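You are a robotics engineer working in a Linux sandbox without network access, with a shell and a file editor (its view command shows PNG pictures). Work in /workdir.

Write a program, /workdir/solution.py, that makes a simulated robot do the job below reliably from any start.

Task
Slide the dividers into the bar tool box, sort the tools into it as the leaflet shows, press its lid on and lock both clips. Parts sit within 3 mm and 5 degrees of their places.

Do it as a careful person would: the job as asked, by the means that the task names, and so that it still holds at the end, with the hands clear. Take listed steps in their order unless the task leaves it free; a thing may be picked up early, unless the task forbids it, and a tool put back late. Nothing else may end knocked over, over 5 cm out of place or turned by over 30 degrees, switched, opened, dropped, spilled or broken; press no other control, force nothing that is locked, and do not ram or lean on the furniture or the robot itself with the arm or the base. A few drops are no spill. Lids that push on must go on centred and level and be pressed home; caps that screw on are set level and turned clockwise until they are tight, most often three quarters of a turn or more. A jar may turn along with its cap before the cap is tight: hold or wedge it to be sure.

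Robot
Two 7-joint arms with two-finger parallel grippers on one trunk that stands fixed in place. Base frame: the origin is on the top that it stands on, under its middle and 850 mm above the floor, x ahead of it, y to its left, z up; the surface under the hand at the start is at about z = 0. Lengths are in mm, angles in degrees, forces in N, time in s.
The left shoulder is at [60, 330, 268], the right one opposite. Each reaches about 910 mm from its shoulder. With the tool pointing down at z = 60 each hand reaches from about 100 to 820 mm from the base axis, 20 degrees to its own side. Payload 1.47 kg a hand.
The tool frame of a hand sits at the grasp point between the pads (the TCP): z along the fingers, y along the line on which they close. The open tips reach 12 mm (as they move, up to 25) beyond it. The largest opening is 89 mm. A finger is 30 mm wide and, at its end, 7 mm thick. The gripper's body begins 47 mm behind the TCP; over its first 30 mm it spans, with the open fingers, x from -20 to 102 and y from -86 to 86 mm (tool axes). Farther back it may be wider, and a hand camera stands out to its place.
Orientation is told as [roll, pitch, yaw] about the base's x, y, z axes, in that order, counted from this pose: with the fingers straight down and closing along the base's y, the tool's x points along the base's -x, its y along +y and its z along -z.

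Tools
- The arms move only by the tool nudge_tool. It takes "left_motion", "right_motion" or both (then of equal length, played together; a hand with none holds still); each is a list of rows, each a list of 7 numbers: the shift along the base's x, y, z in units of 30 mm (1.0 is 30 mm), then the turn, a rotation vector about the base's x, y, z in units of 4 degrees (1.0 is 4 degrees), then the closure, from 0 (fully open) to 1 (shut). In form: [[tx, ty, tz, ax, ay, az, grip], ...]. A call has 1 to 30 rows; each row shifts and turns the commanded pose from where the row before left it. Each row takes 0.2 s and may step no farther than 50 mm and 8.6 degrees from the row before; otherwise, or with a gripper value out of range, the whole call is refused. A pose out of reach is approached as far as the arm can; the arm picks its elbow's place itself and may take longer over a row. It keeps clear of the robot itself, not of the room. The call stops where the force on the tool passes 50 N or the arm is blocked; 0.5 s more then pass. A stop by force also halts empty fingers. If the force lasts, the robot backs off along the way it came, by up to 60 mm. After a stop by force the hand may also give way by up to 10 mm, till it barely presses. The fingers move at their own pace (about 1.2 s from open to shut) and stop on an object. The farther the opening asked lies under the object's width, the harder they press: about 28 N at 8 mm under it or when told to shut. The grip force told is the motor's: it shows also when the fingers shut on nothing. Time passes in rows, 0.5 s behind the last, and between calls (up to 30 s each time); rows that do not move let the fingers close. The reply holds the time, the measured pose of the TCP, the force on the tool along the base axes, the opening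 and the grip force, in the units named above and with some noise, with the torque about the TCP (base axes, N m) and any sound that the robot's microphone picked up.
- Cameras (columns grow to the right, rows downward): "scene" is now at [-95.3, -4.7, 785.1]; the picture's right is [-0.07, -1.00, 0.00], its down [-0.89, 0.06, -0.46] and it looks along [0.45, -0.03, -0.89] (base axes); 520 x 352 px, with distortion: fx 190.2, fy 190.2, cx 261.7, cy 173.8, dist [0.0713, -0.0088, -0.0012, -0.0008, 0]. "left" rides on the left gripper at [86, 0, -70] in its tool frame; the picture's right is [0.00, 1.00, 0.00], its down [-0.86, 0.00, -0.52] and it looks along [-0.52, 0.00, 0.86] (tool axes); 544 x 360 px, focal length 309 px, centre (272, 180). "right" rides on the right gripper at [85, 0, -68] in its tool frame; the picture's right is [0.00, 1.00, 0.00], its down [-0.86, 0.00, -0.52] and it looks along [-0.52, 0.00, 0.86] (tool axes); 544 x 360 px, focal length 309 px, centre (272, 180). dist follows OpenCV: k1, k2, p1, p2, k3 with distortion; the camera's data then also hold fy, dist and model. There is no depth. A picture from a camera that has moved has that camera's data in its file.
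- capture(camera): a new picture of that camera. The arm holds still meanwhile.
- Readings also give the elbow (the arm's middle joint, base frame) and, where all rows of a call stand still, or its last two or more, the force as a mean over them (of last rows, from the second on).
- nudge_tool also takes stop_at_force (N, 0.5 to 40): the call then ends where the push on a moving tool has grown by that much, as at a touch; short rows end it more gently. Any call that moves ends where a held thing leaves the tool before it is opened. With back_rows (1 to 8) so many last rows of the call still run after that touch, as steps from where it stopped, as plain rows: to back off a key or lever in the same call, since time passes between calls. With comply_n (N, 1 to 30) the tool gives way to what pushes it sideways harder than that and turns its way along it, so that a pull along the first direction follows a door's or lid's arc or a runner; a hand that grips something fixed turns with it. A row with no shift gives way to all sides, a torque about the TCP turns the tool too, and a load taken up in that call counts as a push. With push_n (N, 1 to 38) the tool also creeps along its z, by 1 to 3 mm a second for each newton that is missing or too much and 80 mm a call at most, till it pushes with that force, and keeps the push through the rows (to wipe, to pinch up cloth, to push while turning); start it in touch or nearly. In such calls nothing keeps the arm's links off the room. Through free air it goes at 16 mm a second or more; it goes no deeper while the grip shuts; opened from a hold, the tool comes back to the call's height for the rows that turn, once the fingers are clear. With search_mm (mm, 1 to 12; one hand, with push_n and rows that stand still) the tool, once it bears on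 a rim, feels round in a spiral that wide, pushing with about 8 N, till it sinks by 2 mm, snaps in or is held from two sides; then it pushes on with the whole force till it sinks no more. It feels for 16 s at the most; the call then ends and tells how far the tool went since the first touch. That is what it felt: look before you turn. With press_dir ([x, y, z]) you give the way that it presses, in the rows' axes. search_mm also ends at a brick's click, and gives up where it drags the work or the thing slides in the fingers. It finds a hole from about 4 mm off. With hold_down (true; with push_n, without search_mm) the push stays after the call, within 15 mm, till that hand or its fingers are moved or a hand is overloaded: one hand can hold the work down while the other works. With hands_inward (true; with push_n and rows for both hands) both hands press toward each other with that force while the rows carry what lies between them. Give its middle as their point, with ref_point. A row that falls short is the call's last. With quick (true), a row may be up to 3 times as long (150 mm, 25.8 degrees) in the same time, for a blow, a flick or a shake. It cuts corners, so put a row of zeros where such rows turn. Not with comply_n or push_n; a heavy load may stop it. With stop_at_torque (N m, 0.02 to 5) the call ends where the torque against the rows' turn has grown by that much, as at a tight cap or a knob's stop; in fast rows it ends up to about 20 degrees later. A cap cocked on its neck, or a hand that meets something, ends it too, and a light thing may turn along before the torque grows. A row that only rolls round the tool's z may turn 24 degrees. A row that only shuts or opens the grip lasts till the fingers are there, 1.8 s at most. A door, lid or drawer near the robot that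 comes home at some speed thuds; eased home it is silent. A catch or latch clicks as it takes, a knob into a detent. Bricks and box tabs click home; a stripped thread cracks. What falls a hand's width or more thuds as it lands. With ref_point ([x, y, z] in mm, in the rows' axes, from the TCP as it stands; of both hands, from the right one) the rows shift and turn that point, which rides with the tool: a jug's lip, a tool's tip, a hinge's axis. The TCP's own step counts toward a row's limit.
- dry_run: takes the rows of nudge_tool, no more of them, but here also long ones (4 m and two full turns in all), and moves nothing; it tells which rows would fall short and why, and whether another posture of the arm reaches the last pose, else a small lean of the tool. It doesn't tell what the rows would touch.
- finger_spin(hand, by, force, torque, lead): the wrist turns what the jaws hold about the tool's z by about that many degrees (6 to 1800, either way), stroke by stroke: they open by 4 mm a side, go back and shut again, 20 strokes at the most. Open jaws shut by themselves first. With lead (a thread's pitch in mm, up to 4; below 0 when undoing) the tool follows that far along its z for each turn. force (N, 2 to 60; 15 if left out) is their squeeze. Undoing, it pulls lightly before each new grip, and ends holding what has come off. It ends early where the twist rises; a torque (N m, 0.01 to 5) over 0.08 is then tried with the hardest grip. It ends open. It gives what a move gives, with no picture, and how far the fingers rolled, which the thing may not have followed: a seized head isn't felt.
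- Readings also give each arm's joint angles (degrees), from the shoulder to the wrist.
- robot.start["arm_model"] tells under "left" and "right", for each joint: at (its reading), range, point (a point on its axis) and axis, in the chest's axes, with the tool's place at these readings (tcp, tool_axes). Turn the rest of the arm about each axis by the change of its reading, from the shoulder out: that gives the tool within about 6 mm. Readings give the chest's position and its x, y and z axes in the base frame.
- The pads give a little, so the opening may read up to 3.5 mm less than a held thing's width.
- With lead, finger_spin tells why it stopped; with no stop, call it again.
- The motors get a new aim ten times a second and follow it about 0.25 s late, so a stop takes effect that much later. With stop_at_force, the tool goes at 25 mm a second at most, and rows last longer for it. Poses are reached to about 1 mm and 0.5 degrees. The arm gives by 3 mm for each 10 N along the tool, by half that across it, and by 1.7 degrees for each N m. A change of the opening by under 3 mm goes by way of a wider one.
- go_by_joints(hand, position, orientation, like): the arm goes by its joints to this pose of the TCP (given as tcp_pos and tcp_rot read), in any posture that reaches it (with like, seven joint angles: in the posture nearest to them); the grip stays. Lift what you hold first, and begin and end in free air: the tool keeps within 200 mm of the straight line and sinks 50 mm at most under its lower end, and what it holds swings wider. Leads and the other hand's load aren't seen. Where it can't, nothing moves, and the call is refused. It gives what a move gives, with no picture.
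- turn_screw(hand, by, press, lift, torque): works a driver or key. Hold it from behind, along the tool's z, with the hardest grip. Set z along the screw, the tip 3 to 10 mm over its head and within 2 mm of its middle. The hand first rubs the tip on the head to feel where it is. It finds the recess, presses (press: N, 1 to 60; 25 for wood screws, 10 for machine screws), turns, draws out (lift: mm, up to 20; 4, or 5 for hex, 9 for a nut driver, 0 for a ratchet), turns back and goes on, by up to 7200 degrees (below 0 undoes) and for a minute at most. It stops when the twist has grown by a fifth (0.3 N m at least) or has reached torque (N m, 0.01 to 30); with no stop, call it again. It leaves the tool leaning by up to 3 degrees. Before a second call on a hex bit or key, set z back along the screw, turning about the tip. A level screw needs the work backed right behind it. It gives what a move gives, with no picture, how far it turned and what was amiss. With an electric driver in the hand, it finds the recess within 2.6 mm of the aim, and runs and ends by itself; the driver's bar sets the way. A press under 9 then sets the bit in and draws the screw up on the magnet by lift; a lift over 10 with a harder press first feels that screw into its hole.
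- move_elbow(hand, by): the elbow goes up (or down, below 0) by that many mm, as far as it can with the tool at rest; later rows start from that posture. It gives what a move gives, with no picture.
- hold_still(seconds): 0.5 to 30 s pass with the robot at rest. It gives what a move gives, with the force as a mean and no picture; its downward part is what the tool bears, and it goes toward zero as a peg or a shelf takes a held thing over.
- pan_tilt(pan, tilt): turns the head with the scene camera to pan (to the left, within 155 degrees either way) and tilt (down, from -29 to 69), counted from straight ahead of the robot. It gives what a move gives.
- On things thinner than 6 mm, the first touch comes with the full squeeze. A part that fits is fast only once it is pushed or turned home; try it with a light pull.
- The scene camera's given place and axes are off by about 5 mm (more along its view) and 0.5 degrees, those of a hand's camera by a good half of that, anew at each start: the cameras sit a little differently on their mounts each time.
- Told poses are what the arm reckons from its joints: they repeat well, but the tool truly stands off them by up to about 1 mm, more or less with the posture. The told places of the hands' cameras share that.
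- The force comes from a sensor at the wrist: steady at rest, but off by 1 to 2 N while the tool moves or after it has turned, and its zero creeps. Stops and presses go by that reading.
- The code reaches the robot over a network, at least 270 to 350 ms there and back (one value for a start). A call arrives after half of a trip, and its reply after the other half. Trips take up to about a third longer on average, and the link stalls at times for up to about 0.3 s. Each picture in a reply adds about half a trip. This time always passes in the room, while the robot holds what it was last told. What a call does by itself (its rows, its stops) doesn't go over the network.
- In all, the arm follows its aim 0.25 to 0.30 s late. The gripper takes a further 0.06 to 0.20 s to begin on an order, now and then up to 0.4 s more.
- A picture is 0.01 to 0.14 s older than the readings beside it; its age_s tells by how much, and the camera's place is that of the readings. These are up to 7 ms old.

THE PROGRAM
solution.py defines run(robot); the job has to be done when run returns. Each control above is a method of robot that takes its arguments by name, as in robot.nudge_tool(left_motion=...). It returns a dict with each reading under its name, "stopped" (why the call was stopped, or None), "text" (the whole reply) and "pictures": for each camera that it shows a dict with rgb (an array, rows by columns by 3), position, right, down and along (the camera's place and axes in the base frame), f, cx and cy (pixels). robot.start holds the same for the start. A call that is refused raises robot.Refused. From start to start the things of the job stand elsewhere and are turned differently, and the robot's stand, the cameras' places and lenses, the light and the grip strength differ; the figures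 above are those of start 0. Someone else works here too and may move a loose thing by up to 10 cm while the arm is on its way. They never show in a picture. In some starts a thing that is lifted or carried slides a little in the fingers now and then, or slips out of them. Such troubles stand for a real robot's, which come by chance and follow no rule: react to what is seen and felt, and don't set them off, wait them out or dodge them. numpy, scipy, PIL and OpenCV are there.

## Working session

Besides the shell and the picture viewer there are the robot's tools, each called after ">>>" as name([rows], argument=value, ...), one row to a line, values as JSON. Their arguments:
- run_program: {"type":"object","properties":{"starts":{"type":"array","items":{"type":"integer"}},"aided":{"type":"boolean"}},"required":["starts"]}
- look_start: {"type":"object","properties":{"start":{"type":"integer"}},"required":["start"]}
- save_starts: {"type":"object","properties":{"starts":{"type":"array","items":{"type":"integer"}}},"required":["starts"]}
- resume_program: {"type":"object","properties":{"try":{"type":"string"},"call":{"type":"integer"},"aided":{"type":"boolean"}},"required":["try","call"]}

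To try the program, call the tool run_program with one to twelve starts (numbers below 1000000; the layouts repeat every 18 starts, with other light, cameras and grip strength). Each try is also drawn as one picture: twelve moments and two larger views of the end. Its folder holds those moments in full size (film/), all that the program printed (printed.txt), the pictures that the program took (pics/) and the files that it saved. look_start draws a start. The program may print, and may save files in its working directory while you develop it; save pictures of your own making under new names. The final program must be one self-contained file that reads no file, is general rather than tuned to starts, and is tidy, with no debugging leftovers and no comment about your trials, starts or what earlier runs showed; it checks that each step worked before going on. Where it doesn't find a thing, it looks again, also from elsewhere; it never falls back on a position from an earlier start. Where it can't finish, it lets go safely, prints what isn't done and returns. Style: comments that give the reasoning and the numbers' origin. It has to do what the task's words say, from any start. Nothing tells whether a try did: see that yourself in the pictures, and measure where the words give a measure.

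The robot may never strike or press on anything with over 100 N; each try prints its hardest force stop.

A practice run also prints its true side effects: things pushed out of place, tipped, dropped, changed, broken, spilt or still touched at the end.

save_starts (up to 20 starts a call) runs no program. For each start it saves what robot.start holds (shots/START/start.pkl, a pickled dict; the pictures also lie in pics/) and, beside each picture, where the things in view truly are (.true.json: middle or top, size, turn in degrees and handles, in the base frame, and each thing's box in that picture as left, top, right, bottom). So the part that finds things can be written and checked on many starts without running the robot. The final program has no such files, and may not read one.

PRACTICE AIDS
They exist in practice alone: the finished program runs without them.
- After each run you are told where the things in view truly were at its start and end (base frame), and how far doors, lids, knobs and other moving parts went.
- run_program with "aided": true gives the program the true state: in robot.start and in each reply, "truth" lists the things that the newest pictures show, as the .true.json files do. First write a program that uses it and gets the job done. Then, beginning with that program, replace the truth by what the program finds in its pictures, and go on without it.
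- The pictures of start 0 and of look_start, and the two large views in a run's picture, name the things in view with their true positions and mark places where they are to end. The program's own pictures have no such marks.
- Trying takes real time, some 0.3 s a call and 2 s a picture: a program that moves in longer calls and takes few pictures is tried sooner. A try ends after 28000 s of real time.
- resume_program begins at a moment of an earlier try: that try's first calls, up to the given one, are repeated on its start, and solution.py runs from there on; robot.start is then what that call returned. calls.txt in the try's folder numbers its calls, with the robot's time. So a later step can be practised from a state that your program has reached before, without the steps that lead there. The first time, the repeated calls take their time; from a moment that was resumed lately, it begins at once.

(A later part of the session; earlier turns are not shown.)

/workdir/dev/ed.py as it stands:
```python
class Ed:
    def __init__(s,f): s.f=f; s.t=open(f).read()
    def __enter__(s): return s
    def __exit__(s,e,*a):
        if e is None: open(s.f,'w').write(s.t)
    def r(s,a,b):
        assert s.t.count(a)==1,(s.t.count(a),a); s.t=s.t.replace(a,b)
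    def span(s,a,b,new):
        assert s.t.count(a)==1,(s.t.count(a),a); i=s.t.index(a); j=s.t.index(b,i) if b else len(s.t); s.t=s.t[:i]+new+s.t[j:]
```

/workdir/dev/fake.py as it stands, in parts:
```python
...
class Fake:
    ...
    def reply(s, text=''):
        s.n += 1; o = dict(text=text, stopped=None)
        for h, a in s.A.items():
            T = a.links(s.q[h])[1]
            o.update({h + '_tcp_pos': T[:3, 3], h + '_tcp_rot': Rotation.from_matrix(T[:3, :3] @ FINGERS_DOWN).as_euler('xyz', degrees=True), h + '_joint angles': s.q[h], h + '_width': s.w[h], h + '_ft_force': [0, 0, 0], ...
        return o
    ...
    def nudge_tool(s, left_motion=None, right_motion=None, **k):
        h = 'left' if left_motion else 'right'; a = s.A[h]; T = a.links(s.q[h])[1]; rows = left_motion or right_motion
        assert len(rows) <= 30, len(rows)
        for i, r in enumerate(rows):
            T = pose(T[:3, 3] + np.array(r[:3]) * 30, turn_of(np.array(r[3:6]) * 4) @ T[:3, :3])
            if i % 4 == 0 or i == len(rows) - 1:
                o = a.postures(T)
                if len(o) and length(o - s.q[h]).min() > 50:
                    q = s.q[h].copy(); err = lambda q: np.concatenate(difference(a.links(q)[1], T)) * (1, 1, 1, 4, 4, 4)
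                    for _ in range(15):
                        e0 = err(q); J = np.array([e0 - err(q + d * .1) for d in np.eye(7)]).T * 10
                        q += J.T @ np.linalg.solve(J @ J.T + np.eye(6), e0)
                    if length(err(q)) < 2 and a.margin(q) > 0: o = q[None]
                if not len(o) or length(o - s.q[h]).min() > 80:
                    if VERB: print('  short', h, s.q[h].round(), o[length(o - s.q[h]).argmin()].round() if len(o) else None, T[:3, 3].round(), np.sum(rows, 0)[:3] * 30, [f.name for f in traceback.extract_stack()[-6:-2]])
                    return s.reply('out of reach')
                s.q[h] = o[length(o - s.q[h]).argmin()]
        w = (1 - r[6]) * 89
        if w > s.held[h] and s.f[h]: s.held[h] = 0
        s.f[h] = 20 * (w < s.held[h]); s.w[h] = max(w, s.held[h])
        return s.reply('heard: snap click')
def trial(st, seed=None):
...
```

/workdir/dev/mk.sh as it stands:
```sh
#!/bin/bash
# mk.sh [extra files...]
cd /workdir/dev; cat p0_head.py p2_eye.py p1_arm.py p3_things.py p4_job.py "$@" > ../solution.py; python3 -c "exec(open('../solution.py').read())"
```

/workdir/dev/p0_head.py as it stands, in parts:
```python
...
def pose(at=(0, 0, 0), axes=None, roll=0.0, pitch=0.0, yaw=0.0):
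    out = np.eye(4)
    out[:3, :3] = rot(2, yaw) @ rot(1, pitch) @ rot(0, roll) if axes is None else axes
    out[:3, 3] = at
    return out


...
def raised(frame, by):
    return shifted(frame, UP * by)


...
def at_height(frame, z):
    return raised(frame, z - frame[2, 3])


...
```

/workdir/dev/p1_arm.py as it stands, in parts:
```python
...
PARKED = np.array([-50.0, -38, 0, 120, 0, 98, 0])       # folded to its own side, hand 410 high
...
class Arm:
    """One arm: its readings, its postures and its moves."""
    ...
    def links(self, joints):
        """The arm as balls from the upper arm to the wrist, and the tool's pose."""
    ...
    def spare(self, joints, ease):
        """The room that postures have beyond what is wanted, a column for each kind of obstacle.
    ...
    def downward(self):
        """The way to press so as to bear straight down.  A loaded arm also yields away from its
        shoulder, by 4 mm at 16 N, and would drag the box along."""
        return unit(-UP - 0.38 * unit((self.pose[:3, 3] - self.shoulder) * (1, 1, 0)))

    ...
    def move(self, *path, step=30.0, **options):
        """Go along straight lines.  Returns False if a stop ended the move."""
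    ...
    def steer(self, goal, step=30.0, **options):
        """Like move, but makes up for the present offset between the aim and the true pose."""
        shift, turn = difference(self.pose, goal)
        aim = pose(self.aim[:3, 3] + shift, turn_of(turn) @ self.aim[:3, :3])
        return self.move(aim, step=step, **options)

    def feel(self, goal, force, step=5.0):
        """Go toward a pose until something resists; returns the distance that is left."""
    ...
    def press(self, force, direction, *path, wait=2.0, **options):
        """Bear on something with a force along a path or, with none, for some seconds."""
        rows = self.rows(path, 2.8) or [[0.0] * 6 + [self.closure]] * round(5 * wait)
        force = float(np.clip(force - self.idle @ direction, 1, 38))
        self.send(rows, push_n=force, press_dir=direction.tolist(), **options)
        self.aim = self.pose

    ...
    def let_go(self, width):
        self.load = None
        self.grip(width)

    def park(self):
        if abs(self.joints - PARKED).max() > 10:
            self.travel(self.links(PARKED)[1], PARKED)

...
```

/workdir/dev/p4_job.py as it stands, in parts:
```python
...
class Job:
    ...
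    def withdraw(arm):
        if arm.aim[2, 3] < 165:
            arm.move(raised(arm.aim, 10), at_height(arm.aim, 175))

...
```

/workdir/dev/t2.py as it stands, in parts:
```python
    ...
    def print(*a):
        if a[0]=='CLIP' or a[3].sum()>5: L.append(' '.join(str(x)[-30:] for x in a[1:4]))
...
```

```bash
cd /workdir/dev && cat p1_arm.py
```

```text
# ---------------------------------------------------------------------------------------------
# The room, as far as the arms have to keep clear of it
# ---------------------------------------------------------------------------------------------

def block(x, y, top, half_x=0.0, half_y=0.0, radius=0.0, yaw=0.0, foot=-100.0):
    """An upright block with rounded corners; with a radius alone it is a cylinder."""
    return [x, y, np.cos(np.radians(yaw)), np.sin(np.radians(yaw)), half_x, half_y, radius,
            foot, top]


def blocks_in(frame, parts):
    """Blocks (x, y, top, half_x, half_y) that are given in the frame of an upright thing."""
    return [block(*apply(frame, part[:3]), *part[3:], yaw=heading(frame[:, 0])) for part in parts]


class Room:
    """Named groups of blocks above the table."""

    def __init__(self):
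        # The robot's own camera mast: a round foot, a plate and a pole that leans backward.
        pole = [block(-0.13 * (z - 100), 0, z + 45, radius=26, foot=z - 45)
                for z in range(140, 800, 90)]
        self.groups = {'mast': [block(0, 0, 90, radius=48), block(-19, 0, 108, 91, 25, foot=85),
                                block(-95, 0, 860, radius=70, foot=720)] + pole}
        self.ground = [block(0, 0, 0, radius=3000)]     # the table and what is nearly as low

    def gaps(self, balls, ignore=(), extra=()):
        """Distance from each ball (x, y, z, radius) to the nearest block."""
        rows = [b for name, group in self.groups.items() if name not in ignore for b in group]
        return self.gaps_to(balls, rows + list(extra))

    @staticmethod
    def gaps_to(balls, blocks):
        x, y, cos, sin, half_x, half_y, radius, foot, top = np.array(blocks).T
        dx, dy, z = balls[..., :1] - x, balls[..., 1:2] - y, balls[..., 2:3]
        along, across = abs(dx * cos + dy * sin) - half_x, abs(dy * cos - dx * sin) - half_y
        side = (np.hypot(np.maximum(along, 0), np.maximum(across, 0))
                + np.minimum(np.maximum(along, across), 0) - radius)
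        over = np.maximum(z - top, foot - z)
        gap = (np.hypot(np.maximum(side, 0), np.maximum(over, 0))
               + np.minimum(np.maximum(side, over), 0))
        return gap.min(-1) - balls[..., 3]


# ---------------------------------------------------------------------------------------------
# The arms
# ---------------------------------------------------------------------------------------------

WIDEST = 89.0
# The links with all joints at zero, worked out from robot.start["arm_model"].
UPPER_ARM = np.array([52.5, 0.0, 293.05])
FOREARM = np.array([-77.5, 0.0, 342.55])
WRIST_TO_TCP = np.array([-76.0, 0.0, 246.9])
TOOL_ON_FLANGE = np.diag([-1.0, -1.0, 1.0])
ELBOW = 2                                       # its row in Arm.links()
TALLEST_LOOSE_THING = 115.0                     # the standing whisk, wherever it may be moved
PARKED = np.array([-50.0, -38, 0, 120, 0, 98, 0])       # folded to its own side, hand 410 high


def tip_reach(width):
    """How far the tips stand beyond the TCP: the fingers swing on links 54.7 long."""
    return np.sqrt(54.7 ** 2 - (width / 2 - 9) ** 2) - 29.3


def hand_balls(width):
    """The hand as balls in the tool's frame, measured in pictures from the other hand."""
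    tip, half = tip_reach(width), width / 2
    side = [(x, half + 3.5, tip - up, 3.5) for x in (-12, 0, 12) for up in (3.5, 14, 25, 36)]
    side += [(x, half + 8, tip - up, 5.5) for x in (-4, 4) for up in (15, 24, 33)]
    side += [(x, half + out, tip - up, 7) for x in (-8, 8)
             for out, up in ((10, 45), (18, 54), (27, 62))]
    side += [(0, 46 + 0.72 * half, -43 - 0.45 * half, 9), (0, 38 + 0.86 * half, tip - 66, 8)]
    side += [(0, y, z, r) for z, r in ((-67, 21), (-90, 27), (-118, 34)) for y in (10, 53 - r)]
    middle = [(-39, 0, -88, 19), (-39, 0, -108, 19),            # the box on the hand's back
              (88, 0, -72, 21), (62, 0, -92, 10),               # the camera and its stalk
              (0, 0, -160, 42), (0, 0, -200, 44)]
    return np.array(side + [(x, -y, z, r) for x, y, z, r in side] + middle, float)


def place_balls(frames, balls):
    """Balls given in a frame, in base axes; frames may be an array of poses."""
    middle = balls[:, :3] @ np.swapaxes(frames[..., :3, :3], -1, -2) + frames[..., None, :3, 3]
    return np.concatenate([middle, np.broadcast_to(balls[:, 3:], middle.shape[:-1] + (1,))], -1)


def ball_gap(some, others):
    apart = length(some[..., :, None, :3] - others[..., None, :, :3])
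    return (apart - some[..., :, None, 3] - others[..., None, :, 3]).min((-1, -2))


class Arm:
    """One arm: its readings, its postures and its moves."""

    def __init__(self, robot, name, room):
        self.robot, self.name, self.room = robot, name, room
        model = robot.start['arm_model'][name]
        self.side = 1 if name == 'left' else -1
        self.shoulder = np.add(model['point'][0], robot.start['chest position'])
        self.limits = np.array(model['range']).T
        # The left arm counts its four rolling joints the other way round.
        self.signs = np.array([-self.side, 1] * 3 + [-self.side])
        self.other = None
        self.closure = 0.0
        self.heard = ''             # sounds since this was last cleared
        self.load = None            # what the hand carries, as balls in the tool's frame
        self.read(robot.start)
        self.aim = self.pose        # the commanded pose, from which the next rows count
        self.idle = self.force      # the force sensor's zero, which creeps by up to 12 N
        self.camera = inverse(self.pose) @ View(robot.start['pictures'][name]).told
        self.trail = []             # the last postures: they lead back out of a tight spot
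        self.mount = np.eye(4)      # from the camera's told pose to its true one

    def read(self, reply):
        roll, pitch, yaw = reply[self.name + '_tcp_rot']
        self.pose = tool_pose(reply[self.name + '_tcp_pos'], yaw, pitch, roll)
        self.joints = np.array(reply[self.name + '_joint angles'], float)
        self.width = reply[self.name + '_width']
        self.squeeze = reply[self.name + '_finger_force']
        self.force = np.array(reply[self.name + '_ft_force'])

    def take(self, reply):
        width = self.width
        self.read(reply)
        self.other.read(reply)
        self.heard += ' '.join(line for line in reply['text'].split('\n') if 'heard' in line)
        fell_short = 'out of reach' in reply['text']
        if reply['stopped'] or fell_short:
            self.aim = self.pose
        # Fingers that have lost their thing run on freely to the opening that was asked for.
        empty = self.squeeze < 2 or self.width < (1 - self.closure) * WIDEST + 1.2
        if self.load is not None and (empty or 'left the tool' in reply['text']):
            self.let_go(width + 6)
            raise Lost(f'it slipped out of the {self.name} hand')
        if fell_short:
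            raise NoWay(f'the {self.name} arm fell short')
        return reply

    # Kinematics

    def links(self, joints):
        """The arm as balls from the upper arm to the wrist, and the tool's pose."""
        q = np.asarray(joints) * self.signs
        upper = rot(2, q[..., 0]) @ rot(1, q[..., 1]) @ rot(2, q[..., 2])
        fore = upper @ rot(1, q[..., 3])
        last = fore @ rot(2, q[..., 4]) @ rot(1, q[..., 5])
        elbow = self.shoulder + upper @ UPPER_ARM
        wrist = elbow + fore @ FOREARM
        middles = [self.shoulder + upper @ (UP * z) for z in (100, 200)] + [elbow]
        middles += [elbow + fore @ np.array([-77.5, 0, z]) for z in (60, 130, 200, 270)]
        middles += [wrist, wrist + last @ np.array([-70.0, 0, 10])]
        radii = np.array([70, 65, 85, 65, 55, 55, 60, 65, 52.0])[:, None]
        middles = np.stack(middles, -2)
        balls = np.concatenate([middles, np.broadcast_to(radii, middles.shape[:-1] + (1,))], -1)
        tool = np.tile(np.eye(4), q.shape[:-1] + (1, 1))
        tool[..., :3, :3] = last @ rot(2, q[..., 6]) @ TOOL_ON_FLANGE
        tool[..., :3, 3] = wrist + last @ WRIST_TO_TCP
        return balls, tool

    def postures(self, goal):
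        """All postures that reach a pose, solved in closed form for each angle of joint 7."""
        q7 = np.arange(-172.0, 173, 2)
        last = goal[:3, :3] @ TOOL_ON_FLANGE @ rot(2, -q7)
        span = goal[:3, 3] - last @ WRIST_TO_TCP - self.shoulder
        a, b = length(UPPER_ARM), length(FOREARM)
        found = []
        with np.errstate(invalid='ignore', divide='ignore'):
            q4 = np.degrees(np.arccos(((span ** 2).sum(1) - a * a - b * b) / (2 * a * b))
                            + np.arctan2(*UPPER_ARM[::2]) - np.arctan2(*FOREARM[::2]))
            in_fore = rot(1, -q4) @ UPPER_ARM + FOREARM
            in_last = np.einsum('nji,nj->ni', last, span)
            first = np.degrees(np.arcsin(-in_last[:, 1] / in_fore[:, 0]))
            for q5, sign in itertools.product((first, wrap(180 - first)), (1, -1)):
                q6 = np.degrees(np.arctan2(in_fore[:, 0] * np.cos(np.radians(q5)), in_fore[:, 2])
                                - np.arctan2(in_last[:, 0], in_last[:, 2]))
                upper = last @ rot(1, -q6) @ rot(2, -q5) @ rot(1, -q4)
                q1 = np.degrees(np.arctan2(sign * upper[:, 1, 2], sign * upper[:, 0, 2]))
                q2 = sign * np.degrees(np.arccos(np.clip(upper[:, 2, 2], -1, 1)))
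                q3 = np.degrees(np.arctan2(sign * upper[:, 2, 1], -sign * upper[:, 2, 0]))
                # With the upper arm upright, joints 1 and 3 do the same: then joint 1 does it all.
                both = np.degrees(np.arctan2(upper[:, 1, 0], upper[:, 0, 0]))
                q1, q2, q3 = np.where(abs(q2) < 2.2, np.outer((1, 0, 0), both), (q1, q2, q3))
                found.append(np.stack([q1, q2, q3, q4, q5, wrap(q6), q7], 1))
        found = np.vstack(found) * self.signs
        # Upper arm and forearm are never rolled over: getting there would swing the hand widely.
        plain = (abs(found[:, [0, 2, 4]]) < (125, 100, 125)).all(1)
        return found[plain & (self.margin(found) > 2)]

    def margin(self, joints):
        return np.minimum(joints - self.limits[0], self.limits[1] - joints).min(-1)

    def body(self, joints=None):
        balls, tool = self.links(self.joints if joints is None else joints)
        return np.vstack([balls, place_balls(tool, hand_balls(self.width))])

    def column(self):
        return [block(*self.shoulder[:2], top, radius=radius, foot=foot)
                for foot, top, radius in ((0, 12, 64), (0, 170, 50), (170, 330, 75))]

    def columns(self):
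        return self.column() + self.other.column()

    def cramped(self):
        """Within 190 of its column a hand gets down only if it leans."""
        return [block(*arm.shoulder[:2], 200, radius=190) for arm in (self, self.other)]

    def link_gap(self, balls):
        """Least distance of the links to the room, the table and the two arms' columns."""
        outer = balls[..., ELBOW + 3:, :]
        return np.minimum.reduce([self.room.gaps(balls[..., :ELBOW + 3, :]).min(-1),
                                  self.room.gaps(outer, extra=self.columns()).min(-1),
                                  (balls[..., 2] - balls[..., 3]).min(-1)])

    def hand_gap(self, frames, width, ignore=(), load=None):
        """Least distance of the hand, and of its load, to the room."""
        balls = hand_balls(width) if load is None else np.vstack([hand_balls(width), load])
        balls = place_balls(frames, balls)
        # Heights are known much better than places, so a little room above the ground will do.
        return np.minimum(self.room.gaps(balls, ignore, self.columns()),
                          12 * Room.gaps_to(balls, self.room.ground)).min(-1)

    def plan(self, path, other_joints=PARKED):
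        """(cost, posture at path[0]) from which the arm best follows a path of nearby poses."""
        other = self.other.body(other_joints)
        first = self.postures(path[0])
        hands = place_balls(np.array(path), hand_balls(WIDEST))
        # The robot lets a hand come no nearer than about 60 to the other arm's column.
        to_column = Room.gaps_to(hands, self.other.column()).min()
        if not len(first) or to_column < 58:
            return np.inf, None
        first = joints = first[np.argsort(self.strain(first))[:90:3]]
        worst = np.zeros(len(first))
        for index, goal in enumerate(path):
            if index:
                options = self.postures(goal)
                if not len(options):
                    return np.inf, None
                steps = length(joints[:, None] - options)
                joints = options[steps.argmin(1)]
                worst = np.where(steps.min(1) > 90, np.inf, worst)
            balls = self.links(joints)[0]
            apart = np.minimum(ball_gap(balls, other), ball_gap(hands[index], other))
            gap = np.minimum(self.link_gap(balls), apart - 10)
            # Nor does it let the wrist come nearer than about 45 to its own.
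            folded = Room.gaps_to(balls[:, -2:], self.column()).min(-1)
            cost = self.strain(joints) + (50 - gap).clip(0) / 12 + (60 - folded).clip(0) / 2
            worst = np.maximum(worst, np.where(gap < 8, np.inf, cost))
        return worst.min() + max(85 - to_column, 0) / 5, first[worst.argmin()]

    def strain(self, joints):
        """Small with the elbow on top, the joints far from their stops and the arm bent."""
        return ((joints[..., 2] / 60) ** 2 + (joints[..., 4] / 80) ** 2
                + (joints[..., 6] / 250) ** 2 + (np.maximum(25 - self.margin(joints), 0) / 10) ** 2
                + (np.maximum(60 - joints[..., 3], 0) / 15) ** 2
                + (np.maximum(joints[..., 0] - 55, 0) / 25) ** 2
                + (np.minimum(joints[..., 5] - 15, 0) / 40) ** 2)

    def spare(self, joints, ease):
        """The room that postures have beyond what is wanted, a column for each kind of obstacle.

        The robot itself refuses moves that come too near its own parts, so these margins may
        be eased without danger.
        """
        balls, tools = self.links(joints)
        hand = place_balls(tools, hand_balls(self.width)[::3])
        lowest = hand if self.load is None else place_balls(tools, self.load)
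        return np.stack([
            self.link_gap(balls) - 25,
            self.hand_gap(tools, self.width, load=self.load) - 25,
            (lowest[..., 2] - lowest[..., 3]).min(-1) - TALLEST_LOOSE_THING,
            Room.gaps_to(hand, self.room.groups['mast']).min(-1) - 45 + ease,
            Room.gaps_to(hand, self.other.column()).min(-1) - 70 + ease,
            ball_gap(np.concatenate([balls, hand], -2), self.other.body()) - 60 + ease,
            ball_gap(hand, balls[..., :ELBOW + 1, :]) - 65 + ease], -1)

    def outward(self, point):
        """The yaw that puts the camera on the side away from the shoulder: joint 7 is then 0."""
        return heading(np.asarray(point)[:2] - self.shoulder[:2]) + 180

    def downward(self):
        """The way to press so as to bear straight down.  A loaded arm also yields away from its
        shoulder, by 4 mm at 16 N, and would drag the box along."""
        return unit(-UP - 0.38 * unit((self.pose[:3, 3] - self.shoulder) * (1, 1, 0)))

    def stops(self, joints, ease):
        """Postures by way of which the arm might get to this one; more of them in a tight spot."""
        stops = []
        shifts = [(0, 0, 80), (0, 0, 160), (0, 0, 250), (110, 0, 30), (220, 0, 80),
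                  (60, 110, 30), (60, -110, 30)]
        if ease:
            shifts += itertools.product((-30, 20), (-140, -60, 60, 140), (20, 90))
        for shift, share in itertools.product(shifts, (0.5, 0.0, 1.0)):
            like = self.joints + share * (joints - self.joints)
            options = self.postures(shifted(self.links(like)[1], shift))
            if len(options):
                stops.append(options[length(options - like).argmin()])
        for swing, q7 in itertools.product((35, 0, 60, -40), (self.joints[6], joints[6])):
            stops.append(np.array([swing, -35, 0, 122, 0, 93, q7]))     # folded, hand 360 high
        return np.array(stops + self.trail)

    def way(self, joints, refused, ease):
        """The shortest chain of clear, even runs of the joints that ends in this posture."""
        def clear(start, end):
            share = np.linspace(0, 1, int(abs(end - start).max() / 4) + 3)[:, None]
            spare = self.spare(start + share * (end - start), ease)
            # Ends that are themselves near something must not rule the run out.
            wanted = np.minimum(spare[0] + 40 * share, spare[-1] + 40 * share[::-1]) - 4
            return ((spare >= np.minimum(wanted, 0)).all()
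                    and all(abs(leg - [start, end]).max() > 5 for leg in refused))

        if clear(self.joints, joints):
            return [joints]
        stops, chains = self.stops(joints, ease), [[self.joints]]
        least = self.spare(np.array([self.joints, joints]), ease).min(0, initial=0)
        stops = stops[(self.spare(stops, ease) >= least).all(1)]
        for chain in chains:        # breadth first: the list grows while it is read
            reached = np.array([clear(chain[-1], stop) for stop in stops], bool)
            for stop in stops[reached]:
                if clear(stop, joints):
                    return chain[1:] + [stop, joints]
                chains.append(chain + [stop])
            stops = stops[~reached]
        return None

    # Moves

    def travel(self, goal, joints=None):
        """Go through free air by the joints."""
        if joints is None:
            cost, joints = self.plan([goal])
            if not np.isfinite(cost):
                raise NoWay(f'the {self.name} arm does not reach {goal[:3, 3].round()}')
        refused = []
        for _ in range(12):
            chain = self.way(joints, refused, 0) or self.way(joints, refused, 30)
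            if chain is None:
                break
            try:
                for stop in chain:
                    began = self.joints
                    self.swing(stop, goal if stop is joints else self.links(stop)[1])
                return
            except self.robot.Refused:
                refused += [np.array([start, stop]) for start in (began, self.joints)]
        raise NoWay(f'the {self.name} arm finds no clear way to {goal[:3, 3].round()}')

    def swing(self, joints, goal):
        """One even run of the joints, halved while it bulges more than go_by_joints allows."""
        track = self.links(np.linspace(self.joints, joints, 11))[1]
        points = track[:, :3, 3]
        bulge = length(points - np.linspace(points[0], points[-1], 11)).max()
        if bulge > 150 or points[:, 2].min() < min(points[0, 2], points[-1, 2]) - 35:
            self.swing((self.joints + joints) / 2, track[5])
        angles = Rotation.from_matrix(goal[:3, :3] @ FINGERS_DOWN).as_euler('xyz', degrees=True)
        reply = self.robot.go_by_joints(hand=self.name, position=goal[:3, 3].tolist(),
                                        orientation=angles.tolist(), like=joints.tolist())
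        self.aim, self.trail = goal, [self.joints] + self.trail[:4]
        if self.take(reply)['stopped']:
            raise Trouble(reply['stopped'])
        self.idle = self.force

    def rows(self, path, step):
        """Rows along a path of poses, each at most `step` mm and 8 degrees long."""
        rows = []
        for start, end in zip(path, path[1:]):
            shift, turn = difference(start, end)
            count = int(max(length(shift) / step, length(turn) / min(8, step))) + 1
            rows += [(shift / count / 30).tolist() + (turn / count / 4).tolist()
                     + [self.closure]] * count
        return rows

    def send(self, rows, **options):
        return self.take(self.robot.nudge_tool(**{self.name + '_motion': rows}, **options))

    def move(self, *path, step=30.0, **options):
        """Go along straight lines.  Returns False if a stop ended the move."""
        rows = self.rows((self.aim,) + path, step)
        self.aim = path[-1]
        for first in range(0, len(rows), 30):
            if self.send(rows[first:first + 30], **options)['stopped']:
                return False
        return True

    def steer(self, goal, step=30.0, **options):
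        """Like move, but makes up for the present offset between the aim and the true pose."""
        shift, turn = difference(self.pose, goal)
        aim = pose(self.aim[:3, 3] + shift, turn_of(turn) @ self.aim[:3, :3])
        return self.move(aim, step=step, **options)

    def feel(self, goal, force, step=5.0):
        """Go toward a pose until something resists; returns the distance that is left."""
        left = np.inf
        for _ in range(4):
            if self.steer(goal, step, stop_at_force=force):
                return 0.0
            # A thing that slides in the fingers jolts the wrist too, but not twice at one spot.
            before, left = left, length(difference(self.pose, goal)[0])
            if left < 5 or before - left < 1.5:
                break
        return left

    def press(self, force, direction, *path, wait=2.0, **options):
        """Bear on something with a force along a path or, with none, for some seconds."""
        rows = self.rows(path, 2.8) or [[0.0] * 6 + [self.closure]] * round(5 * wait)
        force = float(np.clip(force - self.idle @ direction, 1, 38))
        self.send(rows, push_n=force, press_dir=direction.tolist(), **options)
        self.aim = self.pose

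    def grip(self, width, yielding=False):
        self.closure = float(np.clip(1 - width / WIDEST, 0, 1))
        if yielding:
            self.send([[0.0] * 6 + [self.closure]] * 12, comply_n=3)
            self.aim = self.pose
        else:
            self.send([[0.0] * 6 + [self.closure]])

    def let_go(self, width):
        self.load = None
        self.grip(width)

    def park(self):
        if abs(self.joints - PARKED).max() > 10:
            self.travel(self.links(PARKED)[1], PARKED)

    # Looking

    def view(self):
        picture = self.robot.capture(camera=self.name)['pictures'][self.name]
        hidden = hand_balls(self.width)[:-6]
        if self.load is not None:
            hidden = np.vstack([hidden, self.load])
        return View(picture, self.mount, place_balls(self.pose, hidden))

    def look(self, target, distance, spins=range(0, 360, 30), tilts=(0, 15, 30, 45, 60)):
        """A picture of a point, from as straight above it as the room allows."""
        if self.load is None and self.width < WIDEST - 4:
            self.grip(WIDEST)
        self.other.park()
        for tilt in tilts:
            sides = range(0, 360, 60) if tilt else [0]
            goals = np.array([pose(target, rot(2, side) @ rot(1, tilt) @ rot(2, spin - side))
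                              @ pose(UP * distance, roll=180) @ inverse(self.camera)
                              for side in sides for spin in spins])
            options = []
            for goal in goals[self.hand_gap(goals, self.width, load=self.load) > 25]:
                cost, joints = self.plan([goal])
                if cost < 9:
                    options.append((cost + abs(joints - self.joints).max() / 100, goal, joints))
            for _, goal, joints in sorted(options, key=by_first)[:3]:
                try:
                    self.travel(goal, joints)
                    return self.view()
                except NoWay:
                    continue
        raise NoWay(f'the {self.name} camera cannot be brought over {np.round(target)}')
```

```bash
cd /workdir/dev && python3 - <<'E'
from ed import Ed
with Ed('fake.py') as e:
    e.r("return s.reply('heard: snap click')", "return s.reply('heard: click' if 'push_n' in k and abs(k['press_dir'][2]) < .3 else 'heard: snap')")
E
cat > t15.py <<'E'
import fake, sys
from fake import *
TR = Arm.travel
def travel(a, goal, joints=None):
    try: return TR(a, goal, joints)
    except NoWay:
        print(a.name, 'from', a.pose[:3,3].round(), a.joints.round(), 'to', goal[:3,3].round(), None if joints is None else joints.round(), 'other', a.other.pose[:3,3].round(), a.other.joints.round())
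        print(' spare', a.spare(np.array([a.joints, joints]), 0).round())
        print(' line', a.spare(np.linspace(a.joints, joints, 12), 0).min(0).round())
        raise
Arm.travel = travel
trial(int(sys.argv[1]))
E
(timeout 560 python3 t15.py 16 2>&1 | uniq | cut -c1-300 | tail -30) & (timeout 560 python3 t15.py 8 2>&1 | uniq | cut -c1-300 | tail -30); wait; grep -n "other.park()" p*.py
```

```text
right from [ 231. -533.  409.] [-50. -38.  -0. 120.  -0.  98.   0.] to [151.  80. 153.] [ 57.  -4.  21. 134.   2.  49. -70.] other [289. -40. 127.] [ 47.  19.   8. 109.   6.  76.  18.]
 spare [[ 89. 159. 269. 477. 716. 202. 179.]
 [ 50.  15.  13.  47.  36. -20. 246.]]
 line [  50.   15.   13.   47.   36. -153.  179.]
right from [ 231. -533.  409.] [-50. -38.  -0. 120.  -0.  98.   0.] to [151.  80. 153.] [ 57.  -4.  21. 134.   2.  49. 110.] other [289. -40. 127.] [ 47.  19.   8. 109.   6.  76.  18.]
 spare [[ 89. 159. 269. 477. 716. 202. 179.]
 [ 50.  15.  13.  44.  77. -20. 246.]]
 line [  50.   15.   13.   44.   77. -153.  179.]
8 66s calls 337 ref 0 views 10 | r4 | right clip: the right arm finds no clear way to [151.  80. 153.] x2 | r6 | l8 | r3
right from [139.  50. 153.] [-17.  49. 105. 136. -51.  70. -43.] to [ 231. -533.  409.] [-50. -38.   0. 120.   0.  98.   0.] other [304. -30. 127.] [ 51.  17.  -2. 112.  13.  74.  24.]
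 spare [[ 76.  15.  13.  15.  85. -35. 221.]
 [ 89. 159. 269. 477. 716. 231. 179.]]
 line [  76.  -55.  -46.   15.   85. -121.  179.]
right from [139.  50. 153.] [-17.  49. 105. 136. -51.  70. -43.] to [ 231. -533.  409.] [-50. -38.   0. 120.   0.  98.   0.] other [307. -35. 202.] [ 53.  13.  -5. 104.  13.  85.  26.]
 spare [[ 76.  15.  13.  15.  85. -19. 221.]
 [ 89. 159. 269. 477. 716. 203. 179.]]
 line [  76.  -55.  -46.   15.   85. -124.  179.]
right from [139.  50. 153.] [-17.  49. 105. 136. -51.  70. -43.] to [ 231. -533.  409.] [-50. -38.   0. 120.   0.  98.   0.] other [307. -35. 202.] [ 53.  13.  -5. 104.  13.  85.  26.]
 spare [[ 76.  15.  13.  15.  85. -19. 221.]
 [ 89. 159. 269. 477. 716. 203. 179.]]
 line [  76.  -55.  -46.   15.   85. -124.  179.]
16 204s calls 321 ref 0 views 10 | room [34.8 12.7] -25 | r2 | r4 | left clip: the right arm finds no clear way to [ 231. -533.  409.] | !!!the right arm finds no clear way to [ 231. -533.  409.] | !!!{'left clip': array([[-1., -0.,  0.,  0.],
       [ 0., -1.,  0.,  0.],
       [ 0.,  0.,  1.,  0.],
       [ 0.,  0.,  0.,  1.]])}
p1_arm.py:437:        self.other.park()
p4_job.py:618:            route.arm.other.park()
p4_job.py:669:        arm.other.park()
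```

```bash
cd /workdir/dev && cat > e8.py <<'E'
from ed import Ed
with Ed('p1_arm.py') as e:
    e.r('''    def park(self):
        if abs(self.joints - PARKED).max() > 10:
            self.travel(self.links(PARKED)[1], PARKED)
''', '''    def park(self):
        try:
            if abs(self.joints - PARKED).max() > 10:
                self.travel(self.links(PARKED)[1], PARKED)
        except NoWay:       # the other arm hems this one in, so it has to go first
            for arm in (self.other, self):
                arm.travel(arm.links(PARKED)[1], PARKED)
''')
with Ed('p4_job.py') as e:
    e.r('''        helper.travel(raised(team.press, 60), team.press_joints)
        helper.steer(raised(team.press, 8), step=15)
        helper.press(16, helper.downward(), hold_down=True)
        try:
            arm.travel(above, team.joints)
            if hanging''', '''        try:
            helper.travel(raised(team.press, 60), team.press_joints)
            arm.travel(above, team.joints)
        except NoWay:       # the helper bars the way, so it has to come second
            helper.park()
            arm.travel(above, team.joints)
            helper.travel(raised(team.press, 60), team.press_joints)
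        helper.steer(raised(team.press, 8), step=15)
        helper.press(16, helper.downward(), hold_down=True)
        try:
            if hanging''')
    e.r('''            arm.move(raised(arm.aim, 25), above, step=15)
            arm.park()
''', '''            arm.move(raised(arm.aim, 25), above, step=15)
''')
    e.r('''        for arm in self.arms:
            try:
                if arm.load is not None:
                    arm.feel(at_height(arm.pose, 25), 3)
                    arm.let_go(arm.width + 10)
                self.withdraw(arm)
                arm.park()
            except''', '''        def unload(arm):
            if arm.load is not None:
                arm.feel(at_height(arm.pose, 25), 3)
                arm.let_go(arm.width + 10)

        for step, arm in itertools.product((unload, self.withdraw, Arm.park), self.arms):
            try:
                step(arm)
            except''')
E
python3 e8.py && (timeout 560 python3 t15.py 16 2>&1 | uniq | cut -c1-300 | tail -30) & (sleep 2; cd /workdir/dev; timeout 560 python3 t15.py 8 2>&1 | uniq | cut -c1-300 | tail -30;  timeout 560 python3 t15.py 14 2>&1 | uniq | cut -c1-300 | tail -30); wait
```

```text
right from [ 231. -533.  409.] [-50. -38.  -0. 120.  -0.  98.   0.] to [151.  80. 153.] [ 57.  -4.  21. 134.   2.  49. -70.] other [289. -40. 179.] [ 49.  15.   5. 105.   7.  84.  18.]
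 spare [[ 89. 159. 269. 477. 716. 201. 179.]
 [ 50.  15.  13.  47.  36.  -5. 246.]]
 line [  50.   15.   13.   47.   36. -149.  179.]
right from [147.  76. 143.] [ 69.  -3.   8. 135.   2.  50. -70.] to [ 231. -533.  409.] [-50. -38.   0. 120.   0.  98.   0.] other [292. -45. 202.] [ 52.  15.   2. 101.   8.  88.  18.]
 spare [[ 50.   7.   3.  38.  38.   6. 246.]
 [ 89. 159. 269. 477. 716. 170. 179.]]
 line [  50.    7.    3.   38.   38. -159.  179.]
8 43s calls 321 ref 0 views 10 | r4 | r3
right from [139.  50. 153.] [-17.  49. 105. 136. -51.  70. -43.] to [ 231. -533.  409.] [-50. -38.   0. 120.   0.  98.   0.] other [307. -35. 202.] [ 53.  13.  -5. 104.  13.  85.  26.]
 spare [[ 76.  15.  13.  15.  85. -19. 221.]
 [ 89. 159. 269. 477. 716. 203. 179.]]
 line [  76.  -55.  -46.   15.   85. -124.  179.]
16 157s calls 328 ref 0 views 10 | room [34.8 12.7] -25 | r2 | r4
14 169s calls 320 ref 0 views 10 | room [37.  0.] -25 | r14 | l3
```

```bash
cd /workdir/dev && python3 - <<'E'
from ed import Ed
with Ed('p4_job.py') as e:
    e.r('''        helper.steer(raised(team.press, 8), step=15)
        helper.press(16, helper.downward(), hold_down=True)
        try:
''', '''        try:
            helper.steer(raised(team.press, 8), step=15)
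            helper.press(16, helper.downward(), hold_down=True)
''')
E
(timeout 570 python3 fake.py 0 2 3 4 5 6 9 2>&1 | uniq | cut -c1-300 | tail -30) & (timeout 570 python3 fake.py 11 12 13 15 17 10 2>&1 | uniq | cut -c1-300 | tail -30); wait
```

```text
11 24s calls 313 ref 0 views 10 | st0 | r3 | l3
12 63s calls 325 ref 0 views 10 | ch0 | r3 | l3
13 60s calls 301 ref 0 views 10 | r3 | l3
15 63s calls 295 ref 0 views 10 | r3 | l3
17 36s calls 308 ref 0 views 10 | r3 | l3
10 35s calls 303 ref 0 views 10 | r4 | r5
0 52s calls 293 ref 0 views 10 | r3 | l3
2 60s calls 332 ref 0 views 10 | r3 | l3
3 29s calls 302 ref 0 views 10 | r4 | l4
4 57s calls 296 ref 0 views 10 | l3 | r3
5 34s calls 305 ref 0 views 10 | r3 | l3
6 48s calls 302 ref 0 views 10 | r4 | r2
9 66s calls 333 ref 0 views 10 | st0 x2 | l3 | l2
```

```bash
cd /workdir/dev && bash mk.sh dbg.py
```

```text
(no output)
```

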